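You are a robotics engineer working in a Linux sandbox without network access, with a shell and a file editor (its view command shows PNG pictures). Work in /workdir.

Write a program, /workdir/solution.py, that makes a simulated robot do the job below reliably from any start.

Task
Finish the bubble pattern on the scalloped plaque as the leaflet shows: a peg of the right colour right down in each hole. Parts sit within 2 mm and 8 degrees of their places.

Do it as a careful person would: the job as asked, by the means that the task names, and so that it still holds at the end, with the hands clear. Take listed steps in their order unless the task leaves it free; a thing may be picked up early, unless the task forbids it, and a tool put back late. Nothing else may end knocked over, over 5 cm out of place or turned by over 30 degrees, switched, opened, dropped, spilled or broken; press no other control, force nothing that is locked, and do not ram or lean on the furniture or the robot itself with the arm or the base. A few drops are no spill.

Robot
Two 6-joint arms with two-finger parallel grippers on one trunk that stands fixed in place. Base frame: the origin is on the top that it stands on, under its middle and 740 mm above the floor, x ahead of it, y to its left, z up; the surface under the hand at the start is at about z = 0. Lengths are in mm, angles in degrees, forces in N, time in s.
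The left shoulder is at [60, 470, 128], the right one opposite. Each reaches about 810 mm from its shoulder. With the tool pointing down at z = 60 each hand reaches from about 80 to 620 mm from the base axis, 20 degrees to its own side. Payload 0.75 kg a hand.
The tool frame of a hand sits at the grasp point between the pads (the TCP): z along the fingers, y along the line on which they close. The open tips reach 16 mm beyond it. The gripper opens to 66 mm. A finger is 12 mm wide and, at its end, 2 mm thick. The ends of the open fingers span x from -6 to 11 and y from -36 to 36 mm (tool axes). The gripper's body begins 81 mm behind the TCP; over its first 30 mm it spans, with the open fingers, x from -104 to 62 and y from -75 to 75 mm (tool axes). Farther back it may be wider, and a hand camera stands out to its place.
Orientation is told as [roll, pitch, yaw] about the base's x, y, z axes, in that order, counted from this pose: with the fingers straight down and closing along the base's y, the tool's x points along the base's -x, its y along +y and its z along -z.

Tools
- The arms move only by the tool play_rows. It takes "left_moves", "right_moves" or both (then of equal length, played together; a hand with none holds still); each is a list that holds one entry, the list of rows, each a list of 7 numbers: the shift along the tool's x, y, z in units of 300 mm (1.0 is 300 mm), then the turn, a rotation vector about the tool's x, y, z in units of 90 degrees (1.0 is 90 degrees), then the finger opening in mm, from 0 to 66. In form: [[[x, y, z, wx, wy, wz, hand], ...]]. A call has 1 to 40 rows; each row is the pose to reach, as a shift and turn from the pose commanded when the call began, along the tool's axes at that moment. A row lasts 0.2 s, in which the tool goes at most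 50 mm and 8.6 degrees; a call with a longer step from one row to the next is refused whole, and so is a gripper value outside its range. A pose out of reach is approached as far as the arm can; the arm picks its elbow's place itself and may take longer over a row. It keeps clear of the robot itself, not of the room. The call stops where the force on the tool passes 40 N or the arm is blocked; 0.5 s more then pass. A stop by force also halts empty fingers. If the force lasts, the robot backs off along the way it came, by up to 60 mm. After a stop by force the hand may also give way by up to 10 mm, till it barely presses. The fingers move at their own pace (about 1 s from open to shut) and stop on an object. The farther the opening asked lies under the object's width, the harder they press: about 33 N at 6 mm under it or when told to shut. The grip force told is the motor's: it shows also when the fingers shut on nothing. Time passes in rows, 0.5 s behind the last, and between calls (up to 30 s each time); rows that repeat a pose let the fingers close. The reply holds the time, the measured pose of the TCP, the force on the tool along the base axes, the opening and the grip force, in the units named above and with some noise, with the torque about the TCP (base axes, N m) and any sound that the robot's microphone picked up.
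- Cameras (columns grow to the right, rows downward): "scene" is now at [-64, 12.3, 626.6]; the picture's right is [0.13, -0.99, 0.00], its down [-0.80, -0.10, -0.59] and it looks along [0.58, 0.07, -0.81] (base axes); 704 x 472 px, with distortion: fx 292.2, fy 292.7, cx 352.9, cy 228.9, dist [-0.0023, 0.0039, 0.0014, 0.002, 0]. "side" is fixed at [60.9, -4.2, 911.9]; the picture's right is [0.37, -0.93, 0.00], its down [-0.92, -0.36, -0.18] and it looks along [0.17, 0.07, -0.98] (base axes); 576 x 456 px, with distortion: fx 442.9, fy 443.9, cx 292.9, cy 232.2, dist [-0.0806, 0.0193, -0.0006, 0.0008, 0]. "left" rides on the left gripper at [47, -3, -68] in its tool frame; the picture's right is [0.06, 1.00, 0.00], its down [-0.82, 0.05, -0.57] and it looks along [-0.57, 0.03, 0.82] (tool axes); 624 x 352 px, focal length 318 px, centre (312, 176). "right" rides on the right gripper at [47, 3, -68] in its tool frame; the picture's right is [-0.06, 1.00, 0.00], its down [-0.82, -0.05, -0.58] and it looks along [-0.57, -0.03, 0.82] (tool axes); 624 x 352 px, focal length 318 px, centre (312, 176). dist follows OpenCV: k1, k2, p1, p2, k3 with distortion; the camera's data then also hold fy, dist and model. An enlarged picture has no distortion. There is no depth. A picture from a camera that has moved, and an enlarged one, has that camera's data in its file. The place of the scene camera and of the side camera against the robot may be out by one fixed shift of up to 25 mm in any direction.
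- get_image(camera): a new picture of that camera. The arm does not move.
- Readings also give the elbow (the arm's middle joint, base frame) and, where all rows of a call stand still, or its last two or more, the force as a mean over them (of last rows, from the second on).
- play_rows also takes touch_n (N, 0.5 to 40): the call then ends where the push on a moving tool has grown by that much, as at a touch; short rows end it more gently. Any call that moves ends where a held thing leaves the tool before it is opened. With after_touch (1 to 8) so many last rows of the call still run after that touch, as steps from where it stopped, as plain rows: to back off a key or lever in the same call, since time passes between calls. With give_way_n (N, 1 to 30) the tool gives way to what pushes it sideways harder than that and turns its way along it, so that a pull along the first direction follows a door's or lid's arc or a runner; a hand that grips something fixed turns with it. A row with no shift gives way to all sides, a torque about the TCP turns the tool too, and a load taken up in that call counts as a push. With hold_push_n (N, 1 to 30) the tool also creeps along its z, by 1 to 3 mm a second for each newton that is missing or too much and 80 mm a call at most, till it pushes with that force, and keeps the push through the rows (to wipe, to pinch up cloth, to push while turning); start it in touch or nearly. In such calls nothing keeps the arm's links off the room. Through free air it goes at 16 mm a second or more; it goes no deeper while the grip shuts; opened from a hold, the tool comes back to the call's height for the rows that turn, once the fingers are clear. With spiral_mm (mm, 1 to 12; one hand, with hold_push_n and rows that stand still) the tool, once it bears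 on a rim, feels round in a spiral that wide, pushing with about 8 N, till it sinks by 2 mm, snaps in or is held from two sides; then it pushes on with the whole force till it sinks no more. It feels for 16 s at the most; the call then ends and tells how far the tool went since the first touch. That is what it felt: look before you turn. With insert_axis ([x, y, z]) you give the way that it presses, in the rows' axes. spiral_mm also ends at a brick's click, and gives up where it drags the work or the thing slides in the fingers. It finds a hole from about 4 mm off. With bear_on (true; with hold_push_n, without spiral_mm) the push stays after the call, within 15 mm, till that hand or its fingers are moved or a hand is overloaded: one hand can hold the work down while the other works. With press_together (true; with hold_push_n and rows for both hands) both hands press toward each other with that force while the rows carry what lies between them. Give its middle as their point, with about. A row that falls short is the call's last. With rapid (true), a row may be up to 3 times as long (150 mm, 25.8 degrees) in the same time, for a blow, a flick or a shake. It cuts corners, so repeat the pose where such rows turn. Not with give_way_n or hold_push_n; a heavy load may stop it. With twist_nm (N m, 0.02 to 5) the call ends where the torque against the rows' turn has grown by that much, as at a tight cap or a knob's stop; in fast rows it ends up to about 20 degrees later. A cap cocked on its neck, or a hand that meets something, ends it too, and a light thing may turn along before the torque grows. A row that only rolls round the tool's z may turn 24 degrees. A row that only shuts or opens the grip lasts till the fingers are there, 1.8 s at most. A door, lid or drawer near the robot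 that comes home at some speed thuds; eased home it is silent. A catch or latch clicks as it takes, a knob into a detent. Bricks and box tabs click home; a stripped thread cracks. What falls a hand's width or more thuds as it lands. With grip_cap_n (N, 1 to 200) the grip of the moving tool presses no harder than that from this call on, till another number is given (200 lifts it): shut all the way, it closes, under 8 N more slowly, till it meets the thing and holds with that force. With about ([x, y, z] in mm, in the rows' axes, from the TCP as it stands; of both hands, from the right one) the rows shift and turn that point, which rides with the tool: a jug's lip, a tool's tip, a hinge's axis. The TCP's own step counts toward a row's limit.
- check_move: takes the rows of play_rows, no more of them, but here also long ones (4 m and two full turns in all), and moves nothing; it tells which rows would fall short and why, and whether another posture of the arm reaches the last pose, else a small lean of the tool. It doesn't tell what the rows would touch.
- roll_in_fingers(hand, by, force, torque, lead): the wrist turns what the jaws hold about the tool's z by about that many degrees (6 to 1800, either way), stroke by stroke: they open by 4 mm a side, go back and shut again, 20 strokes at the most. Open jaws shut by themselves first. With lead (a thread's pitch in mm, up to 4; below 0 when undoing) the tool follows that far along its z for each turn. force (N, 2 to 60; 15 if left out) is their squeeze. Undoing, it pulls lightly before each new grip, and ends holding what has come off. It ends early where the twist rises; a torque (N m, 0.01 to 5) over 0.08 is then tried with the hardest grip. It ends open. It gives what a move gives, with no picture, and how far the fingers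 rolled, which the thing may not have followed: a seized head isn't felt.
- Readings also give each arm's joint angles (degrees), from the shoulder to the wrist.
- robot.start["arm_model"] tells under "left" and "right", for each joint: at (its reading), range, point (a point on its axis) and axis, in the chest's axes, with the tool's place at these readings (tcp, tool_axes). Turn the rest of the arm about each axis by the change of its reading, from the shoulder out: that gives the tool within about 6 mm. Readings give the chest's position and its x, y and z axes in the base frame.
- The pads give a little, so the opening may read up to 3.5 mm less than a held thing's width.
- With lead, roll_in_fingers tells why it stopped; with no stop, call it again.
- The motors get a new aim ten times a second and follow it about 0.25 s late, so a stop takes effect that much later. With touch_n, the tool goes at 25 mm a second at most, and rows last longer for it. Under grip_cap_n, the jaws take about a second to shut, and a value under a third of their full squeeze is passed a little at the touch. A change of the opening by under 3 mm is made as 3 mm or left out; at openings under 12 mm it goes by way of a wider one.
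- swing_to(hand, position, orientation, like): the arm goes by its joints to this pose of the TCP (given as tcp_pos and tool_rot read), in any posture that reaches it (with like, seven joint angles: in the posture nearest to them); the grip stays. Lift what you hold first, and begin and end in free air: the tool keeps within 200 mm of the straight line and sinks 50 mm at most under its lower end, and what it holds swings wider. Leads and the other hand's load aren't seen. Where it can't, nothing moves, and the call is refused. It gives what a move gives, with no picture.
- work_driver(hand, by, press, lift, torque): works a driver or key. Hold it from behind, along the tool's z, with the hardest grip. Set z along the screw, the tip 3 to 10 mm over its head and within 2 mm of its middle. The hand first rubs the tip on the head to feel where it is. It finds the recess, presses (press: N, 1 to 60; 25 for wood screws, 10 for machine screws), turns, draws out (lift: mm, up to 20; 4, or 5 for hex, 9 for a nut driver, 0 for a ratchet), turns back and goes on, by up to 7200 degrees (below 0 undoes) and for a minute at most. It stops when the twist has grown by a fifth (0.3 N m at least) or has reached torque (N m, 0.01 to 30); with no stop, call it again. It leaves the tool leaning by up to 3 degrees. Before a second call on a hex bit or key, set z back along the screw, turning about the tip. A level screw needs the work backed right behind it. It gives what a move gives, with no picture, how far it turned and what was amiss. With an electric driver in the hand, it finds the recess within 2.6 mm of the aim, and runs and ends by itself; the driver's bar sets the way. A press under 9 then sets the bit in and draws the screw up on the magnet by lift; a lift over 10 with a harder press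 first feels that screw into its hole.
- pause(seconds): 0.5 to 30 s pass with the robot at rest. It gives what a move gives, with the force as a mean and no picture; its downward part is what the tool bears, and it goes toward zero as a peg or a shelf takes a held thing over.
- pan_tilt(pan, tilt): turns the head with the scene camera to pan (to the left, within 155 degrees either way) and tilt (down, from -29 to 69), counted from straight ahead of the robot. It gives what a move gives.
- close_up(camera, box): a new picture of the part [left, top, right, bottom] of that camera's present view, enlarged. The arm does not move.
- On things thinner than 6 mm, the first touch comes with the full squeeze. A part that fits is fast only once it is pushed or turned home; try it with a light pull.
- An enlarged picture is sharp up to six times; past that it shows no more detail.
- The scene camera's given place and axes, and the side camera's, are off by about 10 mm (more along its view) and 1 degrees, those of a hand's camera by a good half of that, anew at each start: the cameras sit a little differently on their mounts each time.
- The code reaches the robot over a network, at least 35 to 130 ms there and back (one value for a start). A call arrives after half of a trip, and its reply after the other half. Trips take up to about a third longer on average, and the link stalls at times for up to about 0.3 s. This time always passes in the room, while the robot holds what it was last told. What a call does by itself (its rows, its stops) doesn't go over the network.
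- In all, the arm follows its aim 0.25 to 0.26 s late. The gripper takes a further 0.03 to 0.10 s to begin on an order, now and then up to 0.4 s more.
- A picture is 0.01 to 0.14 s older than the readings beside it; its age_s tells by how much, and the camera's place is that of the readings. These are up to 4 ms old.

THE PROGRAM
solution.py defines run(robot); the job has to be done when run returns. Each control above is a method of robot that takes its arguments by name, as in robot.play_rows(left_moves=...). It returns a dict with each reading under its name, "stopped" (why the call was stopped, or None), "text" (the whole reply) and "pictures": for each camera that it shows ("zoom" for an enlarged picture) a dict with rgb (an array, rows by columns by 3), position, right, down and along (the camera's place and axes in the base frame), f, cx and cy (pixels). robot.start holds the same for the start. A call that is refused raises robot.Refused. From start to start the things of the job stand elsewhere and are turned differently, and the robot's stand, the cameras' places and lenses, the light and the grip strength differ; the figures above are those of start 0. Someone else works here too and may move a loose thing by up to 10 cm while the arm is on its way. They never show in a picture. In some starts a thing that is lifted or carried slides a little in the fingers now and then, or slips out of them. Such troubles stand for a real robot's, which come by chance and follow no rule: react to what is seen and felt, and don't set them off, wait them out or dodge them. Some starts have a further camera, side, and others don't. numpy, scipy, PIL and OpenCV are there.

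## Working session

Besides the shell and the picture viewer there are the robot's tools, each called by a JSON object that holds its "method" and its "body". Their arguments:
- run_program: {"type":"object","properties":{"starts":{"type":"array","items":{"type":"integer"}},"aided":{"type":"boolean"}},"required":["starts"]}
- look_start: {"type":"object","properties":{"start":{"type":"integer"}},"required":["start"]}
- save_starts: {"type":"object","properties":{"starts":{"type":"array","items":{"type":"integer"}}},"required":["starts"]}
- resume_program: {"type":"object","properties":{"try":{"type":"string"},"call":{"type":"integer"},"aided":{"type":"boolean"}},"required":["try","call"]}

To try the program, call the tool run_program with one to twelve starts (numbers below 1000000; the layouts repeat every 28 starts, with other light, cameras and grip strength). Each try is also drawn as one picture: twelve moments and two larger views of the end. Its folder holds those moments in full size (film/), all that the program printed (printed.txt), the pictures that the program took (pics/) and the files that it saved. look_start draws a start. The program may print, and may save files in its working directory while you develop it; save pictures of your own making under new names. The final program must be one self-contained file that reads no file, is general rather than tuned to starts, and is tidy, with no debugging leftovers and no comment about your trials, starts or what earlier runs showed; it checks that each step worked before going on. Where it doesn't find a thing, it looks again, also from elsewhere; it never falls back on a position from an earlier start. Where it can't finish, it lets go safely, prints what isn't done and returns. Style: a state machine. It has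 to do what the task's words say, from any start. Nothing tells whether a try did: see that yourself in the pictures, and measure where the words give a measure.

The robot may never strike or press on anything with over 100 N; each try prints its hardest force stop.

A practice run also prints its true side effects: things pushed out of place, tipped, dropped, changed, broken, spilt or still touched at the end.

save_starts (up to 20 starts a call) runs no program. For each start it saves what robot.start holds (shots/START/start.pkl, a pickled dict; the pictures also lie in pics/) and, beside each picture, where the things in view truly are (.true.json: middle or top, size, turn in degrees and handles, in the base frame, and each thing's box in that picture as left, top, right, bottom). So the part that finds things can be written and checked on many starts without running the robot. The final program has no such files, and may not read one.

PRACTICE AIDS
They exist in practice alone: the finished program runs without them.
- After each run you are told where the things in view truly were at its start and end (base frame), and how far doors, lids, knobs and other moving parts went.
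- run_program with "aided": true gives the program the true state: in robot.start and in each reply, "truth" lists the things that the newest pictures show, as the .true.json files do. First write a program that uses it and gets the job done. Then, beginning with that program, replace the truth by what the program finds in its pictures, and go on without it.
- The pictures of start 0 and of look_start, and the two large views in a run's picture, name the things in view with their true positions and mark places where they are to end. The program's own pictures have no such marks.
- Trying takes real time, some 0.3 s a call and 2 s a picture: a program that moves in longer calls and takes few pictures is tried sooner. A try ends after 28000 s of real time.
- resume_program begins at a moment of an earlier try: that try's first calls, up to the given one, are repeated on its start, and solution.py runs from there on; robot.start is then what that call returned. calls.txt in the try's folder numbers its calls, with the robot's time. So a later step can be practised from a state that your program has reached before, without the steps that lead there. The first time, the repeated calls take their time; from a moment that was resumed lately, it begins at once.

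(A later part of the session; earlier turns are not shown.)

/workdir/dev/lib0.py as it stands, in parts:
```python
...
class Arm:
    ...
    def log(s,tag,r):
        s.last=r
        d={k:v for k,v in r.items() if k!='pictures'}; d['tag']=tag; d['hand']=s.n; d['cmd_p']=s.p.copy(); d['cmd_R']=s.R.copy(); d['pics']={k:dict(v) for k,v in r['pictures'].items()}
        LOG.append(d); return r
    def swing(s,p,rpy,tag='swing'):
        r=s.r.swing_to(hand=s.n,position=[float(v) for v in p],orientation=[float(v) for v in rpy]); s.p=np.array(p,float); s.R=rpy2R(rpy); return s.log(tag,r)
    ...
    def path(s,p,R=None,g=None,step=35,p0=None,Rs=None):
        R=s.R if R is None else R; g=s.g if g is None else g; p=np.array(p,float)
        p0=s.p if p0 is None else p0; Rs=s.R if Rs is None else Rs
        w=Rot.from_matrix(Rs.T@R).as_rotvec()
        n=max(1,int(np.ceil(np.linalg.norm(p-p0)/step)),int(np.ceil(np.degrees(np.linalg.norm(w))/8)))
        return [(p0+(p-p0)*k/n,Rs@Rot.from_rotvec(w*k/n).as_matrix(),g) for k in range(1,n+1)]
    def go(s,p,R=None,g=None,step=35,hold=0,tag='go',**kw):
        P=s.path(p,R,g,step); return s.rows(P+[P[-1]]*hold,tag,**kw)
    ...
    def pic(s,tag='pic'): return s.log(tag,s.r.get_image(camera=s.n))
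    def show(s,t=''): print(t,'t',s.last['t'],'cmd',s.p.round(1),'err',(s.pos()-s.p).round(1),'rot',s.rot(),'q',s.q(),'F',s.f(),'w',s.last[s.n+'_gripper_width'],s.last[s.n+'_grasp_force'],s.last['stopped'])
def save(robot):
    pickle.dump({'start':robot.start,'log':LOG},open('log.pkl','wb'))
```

```bash
cd /workdir; cat > dev/kin.py <<'E'
import numpy as np
from scipy.spatial.transform import Rotation as Rot
R0=np.diag([-1.,1,-1])
def rpy2R(r): return Rot.from_euler('xyz',r,degrees=True).as_matrix()@R0
def R2rpy(R): return Rot.from_matrix(R@R0).as_euler('xyz',degrees=True)
def expm(w):
    t=np.sqrt(w@w)
    K=np.array([[0,-w[2],w[1]],[w[2],0,-w[0]],[-w[1],w[0],0]])
    if t<1e-9: return np.eye(3)+K
    return np.eye(3)+np.sin(t)/t*K+(1-np.cos(t))/t**2*K@K
def logm(R): return Rot.from_matrix(R).as_rotvec()
JI=[0,1,3,4,5,6]
class Kin:
    def __init__(s,start,name):
        m=start['arm_model'][name]; c=np.array(start['chest position'],float)
        s.at=np.array(m['at'])[JI]; s.pt=np.array(m['point'])[JI]+[0,0,c[2]]; s.ax=np.array(m['axis'])[JI]; s.ax/=np.linalg.norm(s.ax,axis=1)[:,None]
        s.rng=np.array(m['range'])[JI]
        s.tcp=np.array(m['tcp'])+[0,0,c[2]]; s.R=Rot.from_matrix(np.array(m['tool_axes']).T).as_matrix()
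    def chain(s,q):
        R=np.eye(3); t=np.zeros(3); A=[];P=[]
        for a,p,d in zip(s.ax,s.pt,np.radians(q-s.at)):
            A.append(R@a); P.append(R@p+t)
            E=expm(a*d); t=t+R@(p-E@p); R=R@E
        return R@s.tcp+t,R@s.R,np.array(A),np.array(P)
    def fk(s,q): return s.chain(q)[:2]
    def jac(s,q):
        p,R,A,P=s.chain(q); return np.vstack([np.cross(A,p-P).T,A.T])*np.pi/180
    def ik(s,p,R,q):
        q=np.array(q,float)
        for _ in range(30):
            p1,R1,A,P=s.chain(q); e=np.r_[p-p1,logm(R@R1.T)]
            J=np.vstack([np.cross(A,p1-P).T,A.T])*np.pi/180
            d=np.linalg.solve(J,e); m=np.abs(d).max(); q+=d*min(1,20/max(m,1e-9))
            if m<1e-5: break
        return q
E
cat > dev/a1.py <<'E'
import pickle,sys; sys.path.insert(0,'dev')
from kin import *
np.set_printoptions(precision=2,suppress=True,linewidth=200)
D=pickle.load(open(sys.argv[1],'rb'))
K={h:Kin(D['start'],h) for h in('left','right')}
for d in D['log']:
    h=d['hand']
    if 't' not in d: continue
    q0=np.array(d[h+'_joint angles'])[JI]
    q=K[h].ik(np.array(d[h+'_tcp_pos']),rpy2R(d[h+'_tool_rot']),q0); qc=K[h].ik(d['cmd_p'],d['cmd_R'],q0)
    J=K[h].jac(q)*180/np.pi; J[:3]/=1000
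    tau=J.T@np.r_[d[h+'_wrist_force'],d[h+'_torque']]
    print(d['t'],'q',q,'q-qc',q-qc,'tau',tau, np.abs(q-q0).max().round(2))
E
python3 dev/a1.py runs/005_start0/log.pkl
```

```text
2.2 q [ 14.78 -14.31 106.03  -0.14  89.3   14.83] q-qc [ 0.27  0.85  0.18 -0.16 -0.06  0.37] tau [ 0.19 -0.19 -2.45  0.15 -1.34  0.12] 0.04
3.5 q [57.69 25.34 76.77  0.11 79.49 57.62] q-qc [-0.17  0.29  1.25  0.07  0.05 -0.2 ] tau [-0.35  1.    3.69 -0.18  2.46 -0.13] 0.07
4.4 q [57.67 28.21 80.84  0.09 71.47 57.7 ] q-qc [-0.2   0.58 -0.33  0.04  0.25 -0.11] tau [-0.42 -1.55 -1.48 -0.2  -0.38 -0.09] 0.04
7.0 q [57.68 28.21 81.07  0.09 71.24 57.71] q-qc [-0.19  0.57 -0.1   0.04  0.02 -0.1 ] tau [-0.02 -1.68 -1.23 -0.02 -0.15 -0.08] 0.17
7.8 q [57.67 28.35 80.94  0.12 71.37 57.7 ] q-qc [-0.09  0.61 -0.06  0.08  0.08 -0.02] tau [-0.2  -1.27 -0.56 -0.08  0.2  -0.04] 0.06
8.6 q [57.7  28.4  80.91  0.06 71.43 57.74] q-qc [0.04 0.56 0.09 0.02 0.07 0.13] tau [-0.08 -0.94  0.25 -0.01  0.62 -0.  ] 0.1
9.3 q [57.66 28.43 81.04  0.15 71.33 57.67] q-qc [ 0.09  0.5   0.38  0.11 -0.1   0.15] tau [ 0.35 -0.46  0.63  0.21  0.68  0.02] 0.07
10.1 q [57.67 28.49 81.    0.1  71.39 57.7 ] q-qc [ 0.21  0.46  0.51  0.05 -0.11  0.29] tau [ 0.24 -0.19  1.16  0.19  0.92  0.06] 0.03
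10.8 q [57.67 28.62 80.93  0.04 71.42 57.72] q-qc [ 0.31  0.48  0.62 -0.   -0.15  0.41] tau [-0.26 -0.15  1.5   0.06  1.16  0.13] 0.07
11.6 q [57.59 28.63 81.    0.07 71.48 57.62] q-qc [ 0.33  0.38  0.85  0.03 -0.16  0.42] tau [-0.24  0.02  1.96 -0.01  1.42  0.09] 0.03
12.4 q [57.58 28.66 81.01  0.07 71.44 57.61] q-qc [ 0.22  0.52  0.69  0.03 -0.13  0.3 ] tau [0.55 0.19 2.41 0.32 1.71 0.09] 0.06
13.1 q [57.58 28.66 81.01  0.07 71.44 57.61] q-qc [ 0.12  0.62  0.52  0.03 -0.06  0.2 ] tau [0.14 0.12 1.66 0.14 1.15 0.07] 0.06
13.9 q [57.58 28.66 81.01  0.07 71.43 57.61] q-qc [ 0.02  0.73  0.36  0.03 -0.    0.1 ] tau [-0.01 -0.52  0.28  0.01  0.45  0.01] 0.11
14.7 q [57.58 28.66 81.01  0.07 71.43 57.61] q-qc [-0.09  0.83  0.19  0.03  0.07  0.  ] tau [ 0.22 -0.72 -0.36  0.12  0.07  0.01] 0.11
15.4 q [57.57 28.74 80.96  0.07 71.4  57.61] q-qc [-0.19  1.01 -0.04  0.03  0.11 -0.11] tau [-0.3  -1.17 -2.36 -0.1  -1.22 -0.05] 0.04
16.2 q [57.6  28.77 81.05  0.1  71.41 57.62] q-qc [-0.27  1.14 -0.11  0.06  0.19 -0.19] tau [-0.42 -0.89 -2.2  -0.2  -1.19 -0.07] 0.07
16.9 q [57.63 28.67 81.34  0.11 71.22 57.75] q-qc [-0.34  1.14  0.01  0.06  0.07 -0.17] tau [-0.3  -0.68 -2.38 -0.18 -1.45 -0.1 ] 0.08
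17.7 q [57.72 28.73 81.33  0.05 71.26 57.86] q-qc [-0.35  1.3  -0.17  0.01  0.18 -0.16] tau [-0.27 -0.8  -2.54 -0.11 -1.52 -0.07] 0.07
18.5 q [57.8  28.69 81.57  0.05 71.07 57.84] q-qc [-0.38  1.35 -0.1   0.01  0.05 -0.28] tau [ 0.1  -1.2  -2.81  0.02 -1.55 -0.08] 0.06
19.2 q [57.87 28.71 81.86  0.03 70.98 58.01] q-qc [-0.41  1.48  0.03 -0.01  0.03 -0.22] tau [ 0.1  -0.36 -2.89 -0.01 -1.98 -0.11] 0.11
20.0 q [57.94 28.67 82.15  0.12 70.78 57.95] q-qc [-0.44  1.54  0.15  0.08 -0.11 -0.38] tau [-0.18 -0.84 -3.16 -0.07 -1.96 -0.08] 0.06
20.8 q [58.15 28.67 82.19  0.07 70.82 58.18] q-qc [-0.33  1.63  0.03  0.03  0.   -0.26] tau [-0.21 -0.47 -3.58 -0.13 -2.49 -0.07] 0.05
21.5 q [58.15 28.64 82.23  0.07 70.82 58.18] q-qc [-0.23  1.5   0.23  0.03 -0.07 -0.15] tau [-0.42 -0.26 -2.69 -0.21 -1.92 -0.05] 0.05
22.3 q [58.18 28.63 82.25  0.02 70.9  58.22] q-qc [-0.1   1.39  0.41 -0.02 -0.06 -0.  ] tau [-0.5   0.83 -0.3  -0.15 -0.67 -0.01] 0.08
23.0 q [58.18 28.62 82.24  0.02 70.91 58.22] q-qc [ 0.    1.29  0.57 -0.02 -0.11  0.1 ] tau [ 0.18  1.06  0.19  0.14 -0.41  0.03] 0.08
23.8 q [58.13 28.62 82.23  0.11 70.96 58.14] q-qc [ 0.06  1.19  0.73  0.06 -0.12  0.12] tau [0.13 1.09 0.87 0.17 0.12 0.08] 0.06
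24.6 q [58.12 28.63 82.21  0.11 70.99 58.13] q-qc [ 0.15  1.1   0.87  0.06 -0.17  0.21] tau [-0.08  1.1   2.36  0.04  1.23  0.09] 0.07
25.3 q [58.11 28.62 82.13  0.11 71.07 58.13] q-qc [ 0.25  0.99  0.96  0.06 -0.16  0.31] tau [0.58 1.36 3.12 0.3  1.7  0.09] 0.07
26.1 q [58.09 28.61 82.11  0.11 71.1  58.1 ] q-qc [ 0.28  1.14  0.67  0.06 -0.01  0.35] tau [0.34 0.77 1.25 0.23 0.59 0.1 ] 0.01
26.9 q [58.06 28.61 82.09  0.1  71.12 57.98] q-qc [0.32 1.3  0.39 0.06 0.11 0.29] tau [ 0.05  0.   -0.58  0.1  -0.39  0.07] 0.04
27.6 q [58.07 28.61 82.09  0.07 70.99 58.  ] q-qc [0.4  1.46 0.12 0.02 0.08 0.38] tau [ 0.37 -0.51 -2.32  0.23 -1.47  0.08] 0.03
28.4 q [58.08 28.64 82.11  0.03 70.79 58.02] q-qc [ 0.47  1.65 -0.12 -0.01 -0.    0.46] tau [ 0.02 -0.96 -3.19  0.16 -1.96  0.15] 0.09
29.1 q [57.98 28.55 82.58  0.07 70.56 57.91] q-qc [ 0.43  1.71  0.08  0.02 -0.13  0.41] tau [ 0.38 -0.24 -3.05  0.22 -2.13  0.12] 0.08
29.9 q [57.94 28.53 82.68  0.01 70.56 57.89] q-qc [ 0.47  1.85 -0.08 -0.04 -0.02  0.47] tau [-0.12 -0.37 -3.19  0.05 -2.3   0.11] 0.09
30.7 q [57.94 28.51 82.71  0.01 70.55 57.89] q-qc [ 0.39  1.68  0.21 -0.04 -0.14  0.39] tau [-0.36 -0.13 -2.92 -0.08 -2.18  0.1 ] 0.09
31.4 q [57.88 28.5  82.73  0.1  70.59 57.8 ] q-qc [ 0.27  1.51  0.5   0.05 -0.2   0.24] tau [ 0.34  0.07 -1.67  0.24 -1.38  0.11] 0.11
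32.2 q [57.89 28.52 82.68  0.04 70.71 57.83] q-qc [ 0.22  1.36  0.71 -0.   -0.19  0.21] tau [ 0.37  1.09 -0.06  0.24 -0.6   0.08] 0.07
33.0 q [57.9  28.48 82.71  0.04 70.72 57.83] q-qc [ 0.16  1.17  1.01 -0.   -0.29  0.14] tau [-0.02  0.99  1.52  0.04  0.68  0.03] 0.08
33.7 q [57.87 28.5  82.53  0.04 70.88 57.9 ] q-qc [ 0.06  1.03  1.09 -0.   -0.24  0.15] tau [ 0.    1.64  2.85  0.03  1.34 -0.  ] 0.06
34.5 q [57.86 28.56 82.08  0.06 71.05 57.79] q-qc [-0.    0.93  0.91  0.02 -0.17 -0.02] tau [-0.01  1.57  3.27  0.02  1.7  -0.  ] 0.06
35.2 q [57.86 28.55 82.07  0.06 71.07 57.79] q-qc [-0.07  0.76  1.17  0.02 -0.26 -0.08] tau [-0.11  1.35  3.02 -0.01  1.61  0.01] 0.05
36.0 q [57.87 28.49 81.69  0.08 71.28 57.8 ] q-qc [-0.12  0.54  1.06  0.04 -0.16 -0.15] tau [-0.11  1.    3.32 -0.01  2.    0.01] 0.03
36.8 q [57.88 28.5  81.65  0.08 71.3  57.8 ] q-qc [-0.18  0.39  1.3   0.04 -0.25 -0.2 ] tau [-0.3   1.72  3.75 -0.11  2.01 -0.03] 0.1
37.5 q [57.9  28.62 81.43 -0.   71.35 57.96] q-qc [-0.22  0.35  1.35 -0.04 -0.31 -0.11] tau [ 0.03  1.29  3.63 -0.03  2.12 -0.07] 0.1
38.3 q [57.9  28.86 80.95  0.05 71.52 57.93] q-qc [-0.29  0.42  1.14  0.01 -0.25 -0.2 ] tau [-0.14  0.79  3.39 -0.12  2.15 -0.1 ] 0.08
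39.0 q [57.94 28.91 80.82  0.06 71.6  57.98] q-qc [-0.31  0.31  1.28  0.01 -0.29 -0.22] tau [-0.13  0.65  3.41 -0.11  2.25 -0.11] 0.12
39.8 q [57.95 28.92 80.78  0.06 71.62 57.98] q-qc [-0.24  0.49  0.97  0.01 -0.15 -0.15] tau [-0.11  0.82  2.74 -0.1   1.65 -0.1 ] 0.08
40.6 q [57.95 28.94 80.75  0.06 71.63 57.99] q-qc [-0.17  0.66  0.67  0.01 -0.03 -0.08] tau [-0.    0.58  1.32 -0.04  0.78 -0.08] 0.15
41.3 q [57.95 28.96 80.74  0.02 71.49 58.  ] q-qc [-0.11  0.84  0.38 -0.02 -0.06 -0.01] tau [ 0.07 -0.63 -1.3   0.07 -0.68  0.01] 0.14
42.1 q [57.95 29.01 80.68  0.02 71.5  58.  ] q-qc [-0.04  1.05  0.05 -0.02  0.07  0.06] tau [-0.27 -1.06 -2.16 -0.12 -1.1  -0.01] 0.08
42.9 q [57.93 28.96 80.94  0.11 71.34 57.95] q-qc [-0.    1.17  0.04  0.07  0.01  0.07] tau [-0.2  -1.12 -2.74 -0.04 -1.52  0.04] 0.07
43.6 q [57.96 28.99 81.32  0.03 71.24 58.  ] q-qc [ 0.1   1.36  0.15 -0.01  0.02  0.19] tau [ 0.19 -0.98 -3.25  0.1  -1.98  0.02] 0.07
44.4 q [57.96 28.98 81.34  0.03 71.23 58.  ] q-qc [ 0.09  1.41  0.27 -0.01 -0.15  0.18] tau [-0.1  -0.29 -2.17  0.04 -1.55  0.04] 0.08
45.1 q [57.95 28.97 81.35  0.07 71.36 57.98] q-qc [ 0.08  1.47  0.37  0.02 -0.18  0.16] tau [ 0.41  0.13 -1.66  0.23 -1.38  0.05] 0.07
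45.9 q [57.98 28.98 81.29 -0.01 71.73 58.03] q-qc [ 0.11  1.54  0.41 -0.05  0.03  0.21] tau [0.17 1.23 0.84 0.08 0.02 0.03] 0.11
46.7 q [57.94 29.01 81.22  0.08 71.82 57.96] q-qc [ 0.08  1.63  0.44  0.04 -0.04  0.15] tau [ 0.23  0.52 -0.58  0.16 -0.68  0.09] 0.18
47.4 q [57.94 28.95 81.27  0.08 71.82 57.96] q-qc [ 0.07  1.64  0.59  0.03 -0.2   0.15] tau [ 0.3   0.65 -0.89  0.17 -1.02  0.04] 0.05
48.2 q [57.91 28.92 81.32  0.09 72.17 57.93] q-qc [ 0.05  1.66  0.73  0.04 -0.01  0.11] tau [-0.    1.53  0.92  0.03 -0.06  0.03] 0.07
48.9 q [57.96 28.88 81.33  0.11 71.97 57.96] q-qc [ 0.09  1.57  0.65  0.07 -0.05  0.15] tau [ 0.05  0.47 -1.09  0.06 -0.99  0.02] 0.04
49.7 q [57.98 28.88 81.32  0.02 71.93 58.02] q-qc [ 0.11  1.5   0.54 -0.02  0.07  0.2 ] tau [-0.01  0.92  0.01 -0.01 -0.36  0.02] 0.08
50.5 q [58.   28.86 81.32 -0.01 71.81 58.05] q-qc [ 0.13  1.42  0.44 -0.05  0.11  0.23] tau [ 0.15  0.59 -0.18  0.08 -0.35  0.03] 0.11
51.2 q [57.95 28.83 81.35  0.01 71.59 58.  ] q-qc [ 0.09  1.33  0.37 -0.03  0.05  0.18] tau [ 0.27 -0.23 -1.27  0.2  -0.81  0.1 ] 0.05
52.0 q [57.95 28.85 81.35  0.03 71.34 57.99] q-qc [ 0.08  1.28  0.28 -0.01 -0.04  0.17] tau [-0.16 -0.47 -2.52 -0.02 -1.65  0.04] 0.06
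52.7 q [57.96 28.84 81.41  0.   71.16 58.01] q-qc [ 0.09  1.21  0.24 -0.04 -0.06  0.2 ] tau [ 0.5  -1.19 -3.    0.25 -1.72  0.05] 0.06
53.5 q [57.91 28.85 81.4   0.11 70.98 57.93] q-qc [ 0.04  1.16  0.14  0.07 -0.08  0.11] tau [ 0.16 -0.83 -2.42  0.09 -1.42  0.05] 0.11
54.2 q [57.92 28.9  81.34  0.06 71.08 57.96] q-qc [ 0.06  1.14 -0.01  0.01  0.17  0.14] tau [ 0.11 -0.65 -2.45  0.09 -1.5   0.04] 0.1
55.0 q [57.91 28.84 81.66  0.11 70.73 57.93] q-qc [ 0.04  1.02  0.22  0.07 -0.02  0.12] tau [-0.19 -0.73 -2.4  -0.06 -1.43  0.05] 0.11
55.8 q [57.95 28.86 81.66  0.02 70.67 58.  ] q-qc [ 0.08  0.97  0.12 -0.02  0.08  0.18] tau [ 0.05 -0.78 -1.78  0.06 -0.96  0.08] 0.06
56.5 q [57.92 28.86 81.67  0.08 70.57 57.95] q-qc [0.05 0.9  0.05 0.03 0.13 0.14] tau [-0.22 -1.25 -1.84 -0.02 -0.76  0.06] 0.08
57.3 q [57.93 28.82 81.74  0.04 70.4  57.97] q-qc [0.06 0.8  0.02 0.   0.13 0.15] tau [ 0.44 -0.91 -1.28  0.21 -0.48  0.06] 0.04
58.1 q [57.92 28.81 81.77  0.04 70.38 57.96] q-qc [ 0.05  0.86  0.14  0.   -0.06  0.15] tau [ 0.06 -0.49 -0.24  0.12 -0.02  0.08] 0.07
58.8 q [57.9  28.82 81.76  0.08 70.52 57.93] q-qc [ 0.03  0.93  0.23  0.03 -0.07  0.12] tau [-0.03 -0.91 -0.61  0.06 -0.08  0.04] 0.08
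59.7 q [57.91 28.83 81.83  0.02 70.53 57.96] q-qc [ 0.04  1.01  0.38 -0.02 -0.22  0.14] tau [ 0.12 -0.52 -0.77  0.06 -0.44  0.02] 0.07
60.4 q [57.89 28.84 81.82  0.05 70.67 57.93] q-qc [ 0.02  1.08  0.46  0.01 -0.24  0.11] tau [-0.13  0.05 -0.74  0.   -0.64  0.07] 0.07
61.2 q [57.89 28.84 81.82  0.05 70.67 57.93] q-qc [ 0.02  1.14  0.56  0.01 -0.4   0.11] tau [ 0.41 -0.44 -1.24  0.25 -0.81  0.09] 0.13
62.0 q [57.89 28.85 81.74  0.07 71.09 57.92] q-qc [ 0.02  1.22  0.57  0.02 -0.13  0.1 ] tau [ 0.09  0.23 -0.15  0.08 -0.28  0.02] 0.09
```

View /workdir/runs/005_start0/pics/004_left.png

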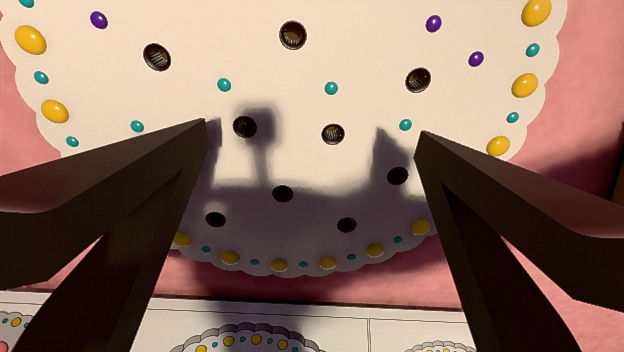

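```bash
cd /workdir; cat dev/lib0.py > solution.py; cat >> solution.py <<'E'
def run(robot):
    A={'left':Arm(robot,'left'),'right':Arm(robot,'right')}
    c=np.array([t['centre'] for t in robot.start['truth'] if 'scallop' in t['name']][0])
    A['left'].swing([330,400,230],[0,0,0]); A['right'].swing([330,-400,230],[0,0,0])
    A['left'].log('pt',robot.pan_tilt(pan=0,tilt=60))
    A['left'].log('scene',robot.get_image(camera='scene'))
    rng=np.random.default_rng(int(c[0]))
    for h,sg in (('left',1),('right',-1)):
        a=A[h]
        a.swing([c[0],c[1],180],[0,0,0])
        for k in range(32):
            z=rng.uniform(70,170); yaw=rng.uniform(-90,90)-sg*30
            roll=rng.uniform(-25,25)*(k%2); pitch=rng.uniform(-15,25)*(k%2)
            if k<4: z=[170,130,90,60][k]; yaw=roll=pitch=0
            R=rpy2R([roll,pitch,yaw])
            p=np.array([c[0],c[1],z])+np.r_[rng.uniform(-60,30),rng.uniform(-60,60),0]
            al=R@np.array([-0.45,0,0.89]); p[:2]-=al[:2]/-al[2]*(z-40)*0.8
            p[0]=min(p[0],c[0]+20)
            try:
                a.go(p,R,hold=3)
            except robot.Refused as e:
                print('refused',e); continue
            a.show(); a.pic()
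        a.go([a.p[0],a.p[1],200],rpy2R([0,0,0]))
        a.swing([330,sg*400,230],[0,0,0])
    save(robot)
E
```

```text
(no output)
```

{"method": "run_program", "body": {"starts": [0,4,16], "aided": true}}

```text
start 0: the program crashed; ended at 100 s after 72 calls; force stops 0; side effects: none; picture: runs/006_start0/film.png
truly, at the start (base frame, mm): scalloped plaque middle [313.0, 67.0, 9.0], turned -82.0 degrees; blue bubble peg middle [236.0, 277.0, 20.0], turned -70.0 degrees; blue bubble peg middle [97.0, -141.0, 12.0], turned -123.0 degrees; blue bubble peg middle [334.0, 264.0, 20.0], turned -70.0 degrees; red bubble peg middle [277.0, 292.0, 19.0], turned -70.0 degrees; red bubble peg middle [314.0, -119.0, 19.0], turned -78.0 degrees; red bubble peg middle [375.0, 278.0, 19.0], turned -70.0 degrees; red bubble peg middle [280.0, -173.0, 19.0], turned -78.0 degrees; green bubble peg middle [292.0, 249.0, 20.0], turned -70.0 degrees; green bubble peg middle [228.0, -137.0, 20.0], turned -78.0 degrees; green bubble peg middle [357.0, -110.0, 20.0], turned -78.0 degrees; pink bubble peg middle [360.0, 322.0, 21.0], turned -70.0 degrees; pink bubble peg middle [253.0, -57.0, 13.0], turned -62.0 degrees; pink bubble peg middle [318.0, 307.0, 21.0], turned -70.0 degrees; yellow bubble peg middle [323.0, -164.0, 20.0], turned -78.0 degrees; drop holder middle [297.0, -146.0, 9.0], turned -78.0 degrees
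truly, at the end (base frame, mm): scalloped plaque middle [313.0, 67.0, 9.0], turned -82.0 degrees; blue bubble peg middle [236.0, 277.0, 20.0], turned -70.0 degrees; blue bubble peg middle [97.0, -141.0, 12.0], turned -123.0 degrees; blue bubble peg middle [334.0, 264.0, 20.0], turned -70.0 degrees; red bubble peg middle [277.0, 292.0, 19.0], turned -70.0 degrees; red bubble peg middle [314.0, -119.0, 19.0], turned -78.0 degrees; red bubble peg middle [375.0, 278.0, 19.0], turned -70.0 degrees; red bubble peg middle [280.0, -173.0, 19.0], turned -78.0 degrees; green bubble peg middle [292.0, 249.0, 20.0], turned -70.0 degrees; green bubble peg middle [228.0, -137.0, 20.0], turned -78.0 degrees; green bubble peg middle [357.0, -110.0, 20.0], turned -78.0 degrees; pink bubble peg middle [360.0, 322.0, 21.0], turned -70.0 degrees; pink bubble peg middle [253.0, -57.0, 13.0], turned -62.0 degrees; pink bubble peg middle [318.0, 307.0, 21.0], turned -70.0 degrees; drop holder middle [305.0, 278.0, 9.0], turned -70.0 degrees; yellow bubble peg middle [251.0, 234.0, 20.0], turned -70.0 degrees
rot [-14.9  22.3 -11.6] q [46.8 15.1  0.  92.9 25.2 82.4 32.4] F [ 4.1 -4.3  2.5] w 66.1 0.1 None
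 t 63.4 cmd [287.2  38.1 134.1] err [-1.6  4.9 -8.6] rot [ 1.1 -0.6 49.3] q [ 6.220e+01  2.720e+01  0.000e+00  7.090e+01 -1.000e-01  8.310e+01
  1.115e+02] F [-5.7 11.1 -2.9] w 66.1 0.0 None
 t 68.8 cmd [314.8 112.9  82.5] err [  0.4   2.4 -13.8] rot [  -5.7   22.9 -112.3] q [ 60.6  33.    0.   75.5 -14.   90.7 -48.3] F [  7.1 -10.8  -1.7] w 66.1 0.0 None
 t 73.2 cmd [267.3 118.4  93.3] err [  0.7   2.3 -12.5] rot [ 1.6  0.8 11.5] q [59.1 15.6  0.  98.1  0.3 68.1 70.4] F [ 6.2 -8.5 -1.8] w 66.1 0.1 None
 t 75.2 cmd [242.3  42.5 137.4] err [ 0.9  3.2 -8.8] rot [18.6  2.6 38.5] q [ 63.9  35.5   0.   58.4   6.5 103.8 102.5] F [-5.7 13.7 -3. ] w 66.1 0.1 None
 t 79.4 cmd [317.4  97.7 115.8] err [ -2.5   0.7 -14.3] rot [ -0.1   1.8 -68.5] q [ 55.7  22.2   0.   83.7  -0.4  75.9 -12.8] F [  6.5 -10.   -0.5] w 66.1 0.0 None
 t 81.6 cmd [333.  105.  128.1] err [-3.4  1.9 -8.5] rot [-18.4  22.1 -44.6] q [ 45.3  35.2   0.   63.2  19.1 102.8   5. ] F [-8.4  7.8 -1.3] w 66.1 0.1 None
 t 84.0 cmd [258.2  60.  146.5] err [  0.    0.4 -14.1] rot [ -0.2   1.8 -70.3] q [64.1 21.7  0.  78.4  0.  81.8 -6.2] F [  5.3 -11.4   0.3] w 66.1 0.1 None
 t 88.4 cmd [293.9  74.7  74.1] err [-2.2  0.4 -6.6] rot [13.9 17.6 54.6] q [50.9 30.2  0.  80.3 20.7 79.6 97.7] F [ 2.3 -3.4  2.1] w 66.1 0.2 None
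 t 91.1 cmd [254.6  72.   92.3] err [  0.3   1.6 -13.4] rot [1.7 1.  6.5] q [63.7 22.   0.  88.6  0.4 71.4 70. ] F [  5.7 -10.5  -0.7] w 66.1 0.2 None
 t 95.2 cmd [317.1  92.7 154.6] err [-2.9  1.5 -9.1] rot [  -9.9   17.7 -100.3] q [ 57.8  35.    0.   56.3  -4.6 108.4 -41.7] F [-8.2 12.4 -2.4] w 66.1 0.0 None
Traceback (most recent call last):
  File "solution.py", line 48, in run
    a.swing([c[0],c[1],180],[0,0,0])
    ~~~~~~~^^^^^^^^^^^^^^^^^^^^^^^^^
  File "solution.py", line 16, in swing
    r=s.r.swing_to(hand=s.n,position=[float(v) for v in p],orientation=[float(v) for v in rpy]); s.p=np.array(p,float); s.R=rpy2R(rpy); return s.log(tag,r)
Refused: it found no way there; nothing moved

start 4: the program ran to its end; ended at 200 s after 138 calls; force stops 0; side effects: none; picture: runs/006_start4/film.png
truly, at the start (base frame, mm): scalloped plaque middle [222.0, 14.0, 9.0], turned -87.0 degrees; blue bubble peg middle [116.0, 290.0, 20.0], turned -127.0 degrees; blue bubble peg middle [81.0, -279.0, 12.0], turned 158.0 degrees; blue bubble peg middle [159.0, 201.0, 20.0], turned -127.0 degrees; red bubble peg middle [151.0, 264.0, 19.0], turned -127.0 degrees; red bubble peg middle [200.0, -127.0, 11.0], turned -33.0 degrees; red bubble peg middle [194.0, 174.0, 19.0], turned -127.0 degrees; red bubble peg middle [218.0, -218.0, 19.0], turned -90.0 degrees; green bubble peg middle [124.0, 227.0, 20.0], turned -127.0 degrees; green bubble peg middle [174.0, -172.0, 20.0], turned -90.0 degrees; green bubble peg middle [306.0, -172.0, 20.0], turned -90.0 degrees; pink bubble peg middle [222.0, 211.0, 21.0], turned -127.0 degrees; pink bubble peg middle [218.0, -172.0, 21.0], turned -90.0 degrees; pink bubble peg middle [187.0, 238.0, 21.0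], turned -127.0 degrees; plaque leaflet middle [500.0, -11.0, 133.0], turned -93.0 degrees; yellow bubble peg middle [262.0, -218.0, 20.0], turned -90.0 degrees
truly, at the end (base frame, mm): scalloped plaque middle [222.0, 14.0, 9.0], turned -87.0 degrees; blue bubble peg middle [116.0, 290.0, 20.0], turned -127.0 degrees; blue bubble peg middle [81.0, -279.0, 12.0], turned 158.0 degrees; blue bubble peg middle [159.0, 201.0, 20.0], turned -127.0 degrees; red bubble peg middle [151.0, 264.0, 19.0], turned -127.0 degrees; red bubble peg middle [200.0, -127.0, 11.0], turned -33.0 degrees; red bubble peg middle [194.0, 174.0, 19.0], turned -127.0 degrees; red bubble peg middle [218.0, -218.0, 19.0], turned -90.0 degrees; green bubble peg middle [124.0, 227.0, 20.0], turned -127.0 degrees; green bubble peg middle [174.0, -172.0, 20.0], turned -90.0 degrees; green bubble peg middle [306.0, -172.0, 20.0], turned -90.0 degrees; pink bubble peg middle [222.0, 211.0, 21.0], turned -127.0 degrees; pink bubble peg middle [218.0, -172.0, 21.0], turned -90.0 degrees; pink bubble peg middle [187.0, 238.0, 21.0], turned -127.0 degrees; yellow bubble peg middle [262.0, -218.0, 20.0], turned -90.0 degrees; drop holder middle [240.0, -195.0, 9.0], turned -90.0 degrees
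0.4 -30.7] q [ 78.3  21.1   0.   92.8  -0.7  65.5 109.2] F [ 2.8  9.6 -2.5] w 66.1 0.0 None
 t 153.7 cmd [169.3 -47.2 143.7] err [ -1.  -14.3 -18.6] rot [20.6 -7.7  0.2] q [ 76.2   2.2   0.  110.3  -2.9  45.6  76.1] F [ 0.7  9.2 -0.3] w 66.1 0.0 None
 t 155.8 cmd [147.5 -25.4 111.2] err [  1.8 -16.1 -15.4] rot [ 0.6 -1.1 21.7] q [78.5 18.3  0.  90.9 -0.6 69.8 56.9] F [-2.4 -8.2 -1.2] w 66.1 0.0 None
 t 159.2 cmd [159.7  12.6 114.6] err [  3.1 -13.9 -20.5] rot [ 21.1  10.1 -50. ] q [ 80.2  14.2   0.  100.8  -9.   42.8 137.4] F [ 2.3  8.9 -1.8] w 66.1 0.1 None
 t 162.3 cmd [212.1 -28.9 139.5] err [ -2.4 -14.8 -14.1] rot [ 0.8 -0.7 12.9] q [70.7 19.3  0.  83.4 -0.1 76.2 57.8] F [-2.7 -9.8 -2.2] w 66.1 0.1 None
 t 165.1 cmd [161.6  28.6 127.3] err [  2.5 -15.6 -12.6] rot [ -6.1  10.8 -37.3] q [ 72.9  30.4   0.   68.7  12.3  83.2 107.9] F [ -2.4 -10.7  -1.5] w 66.1 0.0 None
 t 166.8 cmd [212.9  -7.9 147.2] err [ -1.3 -13.9 -20.9] rot [  0.3   0.1 -32.6] q [7.130e+01 2.400e+01 0.000e+00 7.590e+01 1.000e-01 7.970e+01 1.038e+02] F [ 3.2 11.1  0.3] w 66.1 0.0 None
 t 169.9 cmd [190.6  66.2  95.9] err [  3.  -20.1 -10.9] rot [ 8.7 22.  49.3] q [ 69.7  63.3   0.   15.5  17.9 117.9  28.1] F [-3.  -6.   0.9] w 66.1 0.1 None
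 t 173.3 cmd [139.7  22.5 147.5] err [ -5.6 -13.8 -22.1] rot [  0.8  -3.  -21.8] q [ 82.5  26.5   0.   72.1  -3.1  81.3 104.7] F [ 1.2  9.9 -1.1] w 66.1 0.0 None
 t 177.0 cmd [191.  -21.4 145.3] err [-10.1 -19.  -15.7] rot [  8.1 -10.8  66.9] q [71.  11.7  0.  94.9  8.3 62.4  0.2] F [ 2.7  9.6 -0.4] w 66.1 0.1 None
 t 178.9 cmd [235.3  10.3  76.2] err [ -6.  -26.4  -6.8] rot [-2.5 -1.2 73.5] q [70.6 28.4  0.  80.  -2.6 70.3 -2.1] F [-4.2 -9.4 -0.9] w 66.1 0.0 None
 t 181.4 cmd [156.5 -15.6  83. ] err [ -4.7 -16.7 -16.7] rot [13.  -2.2 28.4] q [ 74.9  16.5   0.  100.8   9.3  52.1  41.2] F [ 4.7  9.4 -1.5] w 66.1 0.0 None
 t 183.3 cmd [180.4  24.4 103.4] err [ -1.3 -22.9 -10.4] rot [-1.7 -2.6 39.6] q [77.  27.7  0.  76.5 -3.  74.9 38.2] F [ -1.7 -10.5  -2.1] w 66.1 0.0 None
 t 185.2 cmd [182.3 -55.1 107.1] err [-11.7 -18.9 -16.1] rot [-19.4 -11.4  55.2] q [ 85.1  14.6   0.  100.6 -24.4  67.1  41.9] F [ 2.  10.  -1.3] w 66.1 0.1 None
 t 188.9 cmd [188.5  12.7 134.1] err [ -9.1 -20.2  -9.5] rot [  2.2  -2.3 -39.3] q [ 76.8  24.5   0.   75.5  -3.1  79.  116.5] F [-2.6 -9.2 -1.6] w 66.1 0.0 None
 t 194.1 cmd [203.4  23.1 129.4] err [ -3.5 -21.3 -18. ] rot [-25.4  13.8 105. ] q [ 84.6  30.1   0.   73.5 -28.9  81.1 -17.7] F [ 0.9 12.   0. ] w 66.1 0.2 None

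start 16: the program ran to its end; ended at 213 s after 138 calls; force stops 0; side effects: none; picture: runs/006_start16/film.png
truly, at the start (base frame, mm): scalloped plaque middle [258.0, -39.0, 9.0], turned -91.0 degrees; blue bubble peg middle [152.0, 213.0, 20.0], turned -91.0 degrees; blue bubble peg middle [139.0, -207.0, 12.0], turned 162.0 degrees; blue bubble peg middle [239.0, 166.0, 20.0], turned -91.0 degrees; red bubble peg middle [196.0, 213.0, 19.0], turned -91.0 degrees; red bubble peg middle [404.0, -234.0, 19.0], turned -76.0 degrees; red bubble peg middle [283.0, 165.0, 19.0], turned -91.0 degrees; red bubble peg middle [373.0, -289.0, 19.0], turned -76.0 degrees; green bubble peg middle [316.0, 111.0, 12.0], turned 105.0 degrees; green bubble peg middle [319.0, -255.0, 20.0], turned -76.0 degrees; green bubble peg middle [447.0, -223.0, 20.0], turned -76.0 degrees; pink bubble peg middle [284.0, 211.0, 21.0], turned -91.0 degrees; pink bubble peg middle [362.0, -244.0, 21.0], turned -76.0 degrees; pink bubble peg middle [240.0, 212.0, 21.0], turned -91.0 degrees; yellow bubble peg middle [415.0, -279.0, 20.0], turned -76.0 degrees; drop holder middle [389.0, -262.0, 9.0], turned -76.0 degrees
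truly, at the end (base frame, mm): scalloped plaque middle [258.0, -39.0, 9.0], turned -91.0 degrees; blue bubble peg middle [152.0, 213.0, 20.0], turned -91.0 degrees; blue bubble peg middle [139.0, -207.0, 12.0], turned 162.0 degrees; blue bubble peg middle [239.0, 166.0, 20.0], turned -91.0 degrees; red bubble peg middle [196.0, 213.0, 19.0], turned -91.0 degrees; red bubble peg middle [404.0, -234.0, 19.0], turned -76.0 degrees; red bubble peg middle [283.0, 165.0, 19.0], turned -91.0 degrees; red bubble peg middle [373.0, -289.0, 19.0], turned -76.0 degrees; green bubble peg middle [316.0, 111.0, 12.0], turned 105.0 degrees; green bubble peg middle [319.0, -255.0, 20.0], turned -76.0 degrees; green bubble peg middle [447.0, -223.0, 20.0], turned -76.0 degrees; pink bubble peg middle [284.0, 211.0, 21.0], turned -91.0 degrees; pink bubble peg middle [362.0, -244.0, 21.0], turned -76.0 degrees; pink bubble peg middle [240.0, 212.0, 21.0], turned -91.0 degrees; yellow bubble peg middle [415.0, -279.0, 20.0], turned -76.0 degrees; drop holder middle [389.0, -262.0, 9.0], turned -76.0 degrees
  -0.5 -12.9] rot [ 0.   2.  66.4] q [62.4 21.5  0.  88.3 -0.1 72.3 -4. ] F [ 4.9 11.6 -0.8] w 66.1 0.2 None
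 t 165.4 cmd [249.2  24.  134.8] err [  6.  -20.5 -14.9] rot [-19.3  -9.1 -22.1] q [ 70.6  59.6   0.   15.4  -9.3 124.5  90.2] F [ 0.6 -0.5  1.8] w 66.1 0.0 None
 t 169.9 cmd [ 253.9 -106.1  131. ] err [ 44.2  -9.3 -29.2] rot [ 4.9 -1.8 94.1] q [ 53.9  17.8   0.   90.6   5.1  73.5 -41.9] F [6.6 9.9 0.7] w 66.1 0.0 None
 t 172.5 cmd [ 234.4 -114.3   82.6] err [ 41.8 -14.8 -26.1] rot [14.9 -7.  49.2] q [ 50.4  12.4   0.  109.9  18.9  52.  -10.7] F [ 5.4  7.7 -1.4] w 66.1 0.1 None
 t 175.3 cmd [218.9 -54.1 154.7] err [ 31.4 -31.2 -20. ] rot [  4.4  -2.3 101.5] q [ 61.4  16.    0.   86.7   5.   78.4 -41.2] F [-3.8 -9.  -2.5] w 66.1 0.1 None
 t 177.9 cmd [ 246.9 -138.8  149.9] err [ 57.3 -11.7 -22.6] rot [23.2  4.5 68.7] q [ 43.3  19.3   0.   86.5  19.   88.7 -27.4] F [0.  0.6 2. ] w 66.1 0.0 None
 t 180.1 cmd [260.1 -57.1 144.9] err [ 27.5 -16.3 -23.1] rot [ 5.3 -1.  86.6] q [ 57.9  22.4   0.   79.5   5.2  79.8 -29.8] F [-5.8 -9.3 -1.7] w 66.1 0.1 None
 t 182.3 cmd [266.5 -44.6  71.9] err [ 19.6 -11.8 -22. ] rot [15.1 20.3 92.9] q [ 60.4  47.4   0.   53.4   2.3 104.2 -29.8] F [ -6.2 -10.7  -0.2] w 66.1 0.1 None
 t 185.1 cmd [238.9 -95.9 161.6] err [ 43.8 -16.8 -27.9] rot [ 4.7  2.5 48.1] q [55.7 15.   0.  88.4  5.1 78.5  6.6] F [5.3 8.2 0.9] w 66.1 0.0 None
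 t 188.5 cmd [256.5  -0.4  76.6] err [  6.2 -17.9 -18.9] rot [ 14.2  15.6 126.4] q [ 68.   49.2   0.   47.5  -5.6 103.7 -56.8] F [ -7.  -17.1  -1. ] w 66.1 0.1 None
 t 190.9 cmd [ 225.2 -135.4  153.7] err [ 56.8 -19.5 -25.8] rot [  2.3  -4.3 135.9] q [ 52.5   8.8   0.   98.3   4.6  74.8 -84.8] F [6.  8.1 0.9] w 66.1 0.0 None
 t 193.8 cmd [ 250.7 -112.5  139.3] err [ 47.3 -15.4 -25.1] rot [ 2.3  2.  78.3] q [ 54.5  15.8   0.   91.    1.3  76.  -24.1] F [-5.1 -9.4 -3.3] w 66.1 0.0 None
 t 196.8 cmd [246.6 -59.4 168.3] err [ 33.1 -22.1 -22.5] rot [  2.1  -4.6 138.3] q [ 58.3  19.1   0.   80.    4.9  82.3 -80.8] F [-5.1 -9.1 -2.4] w 66.1 0.1 None
 t 200.2 cmd [207.7 -71.  135.7] err [ 35.2 -27.6 -17.7] rot [10.7 11.8 62.9] q [59.1 21.4  0.  83.2  9.9 88.  -4.2] F [0.8 1.7 0.9] w 66.1 0.1 None
 t 203.2 cmd [208.6  15.5 100.1] err [  5.1 -36.6 -15.2] rot [1.6 4.7 5.3] q [69.  26.9  0.  79.6  5.2 74.3 62.3] F [ -4.3 -11.5  -0.7] w 66.1 0.0 None
 t 207.6 cmd [222.  -19.3  96.2] err [ 13.6 -27.5 -17.7] rot [ 25.    4.2 117.8] q [ 62.8  40.3   0.   61.   11.  101.6 -54.1] F [ -6.5 -12.9  -1.4] w 66.1 0.0 None
```

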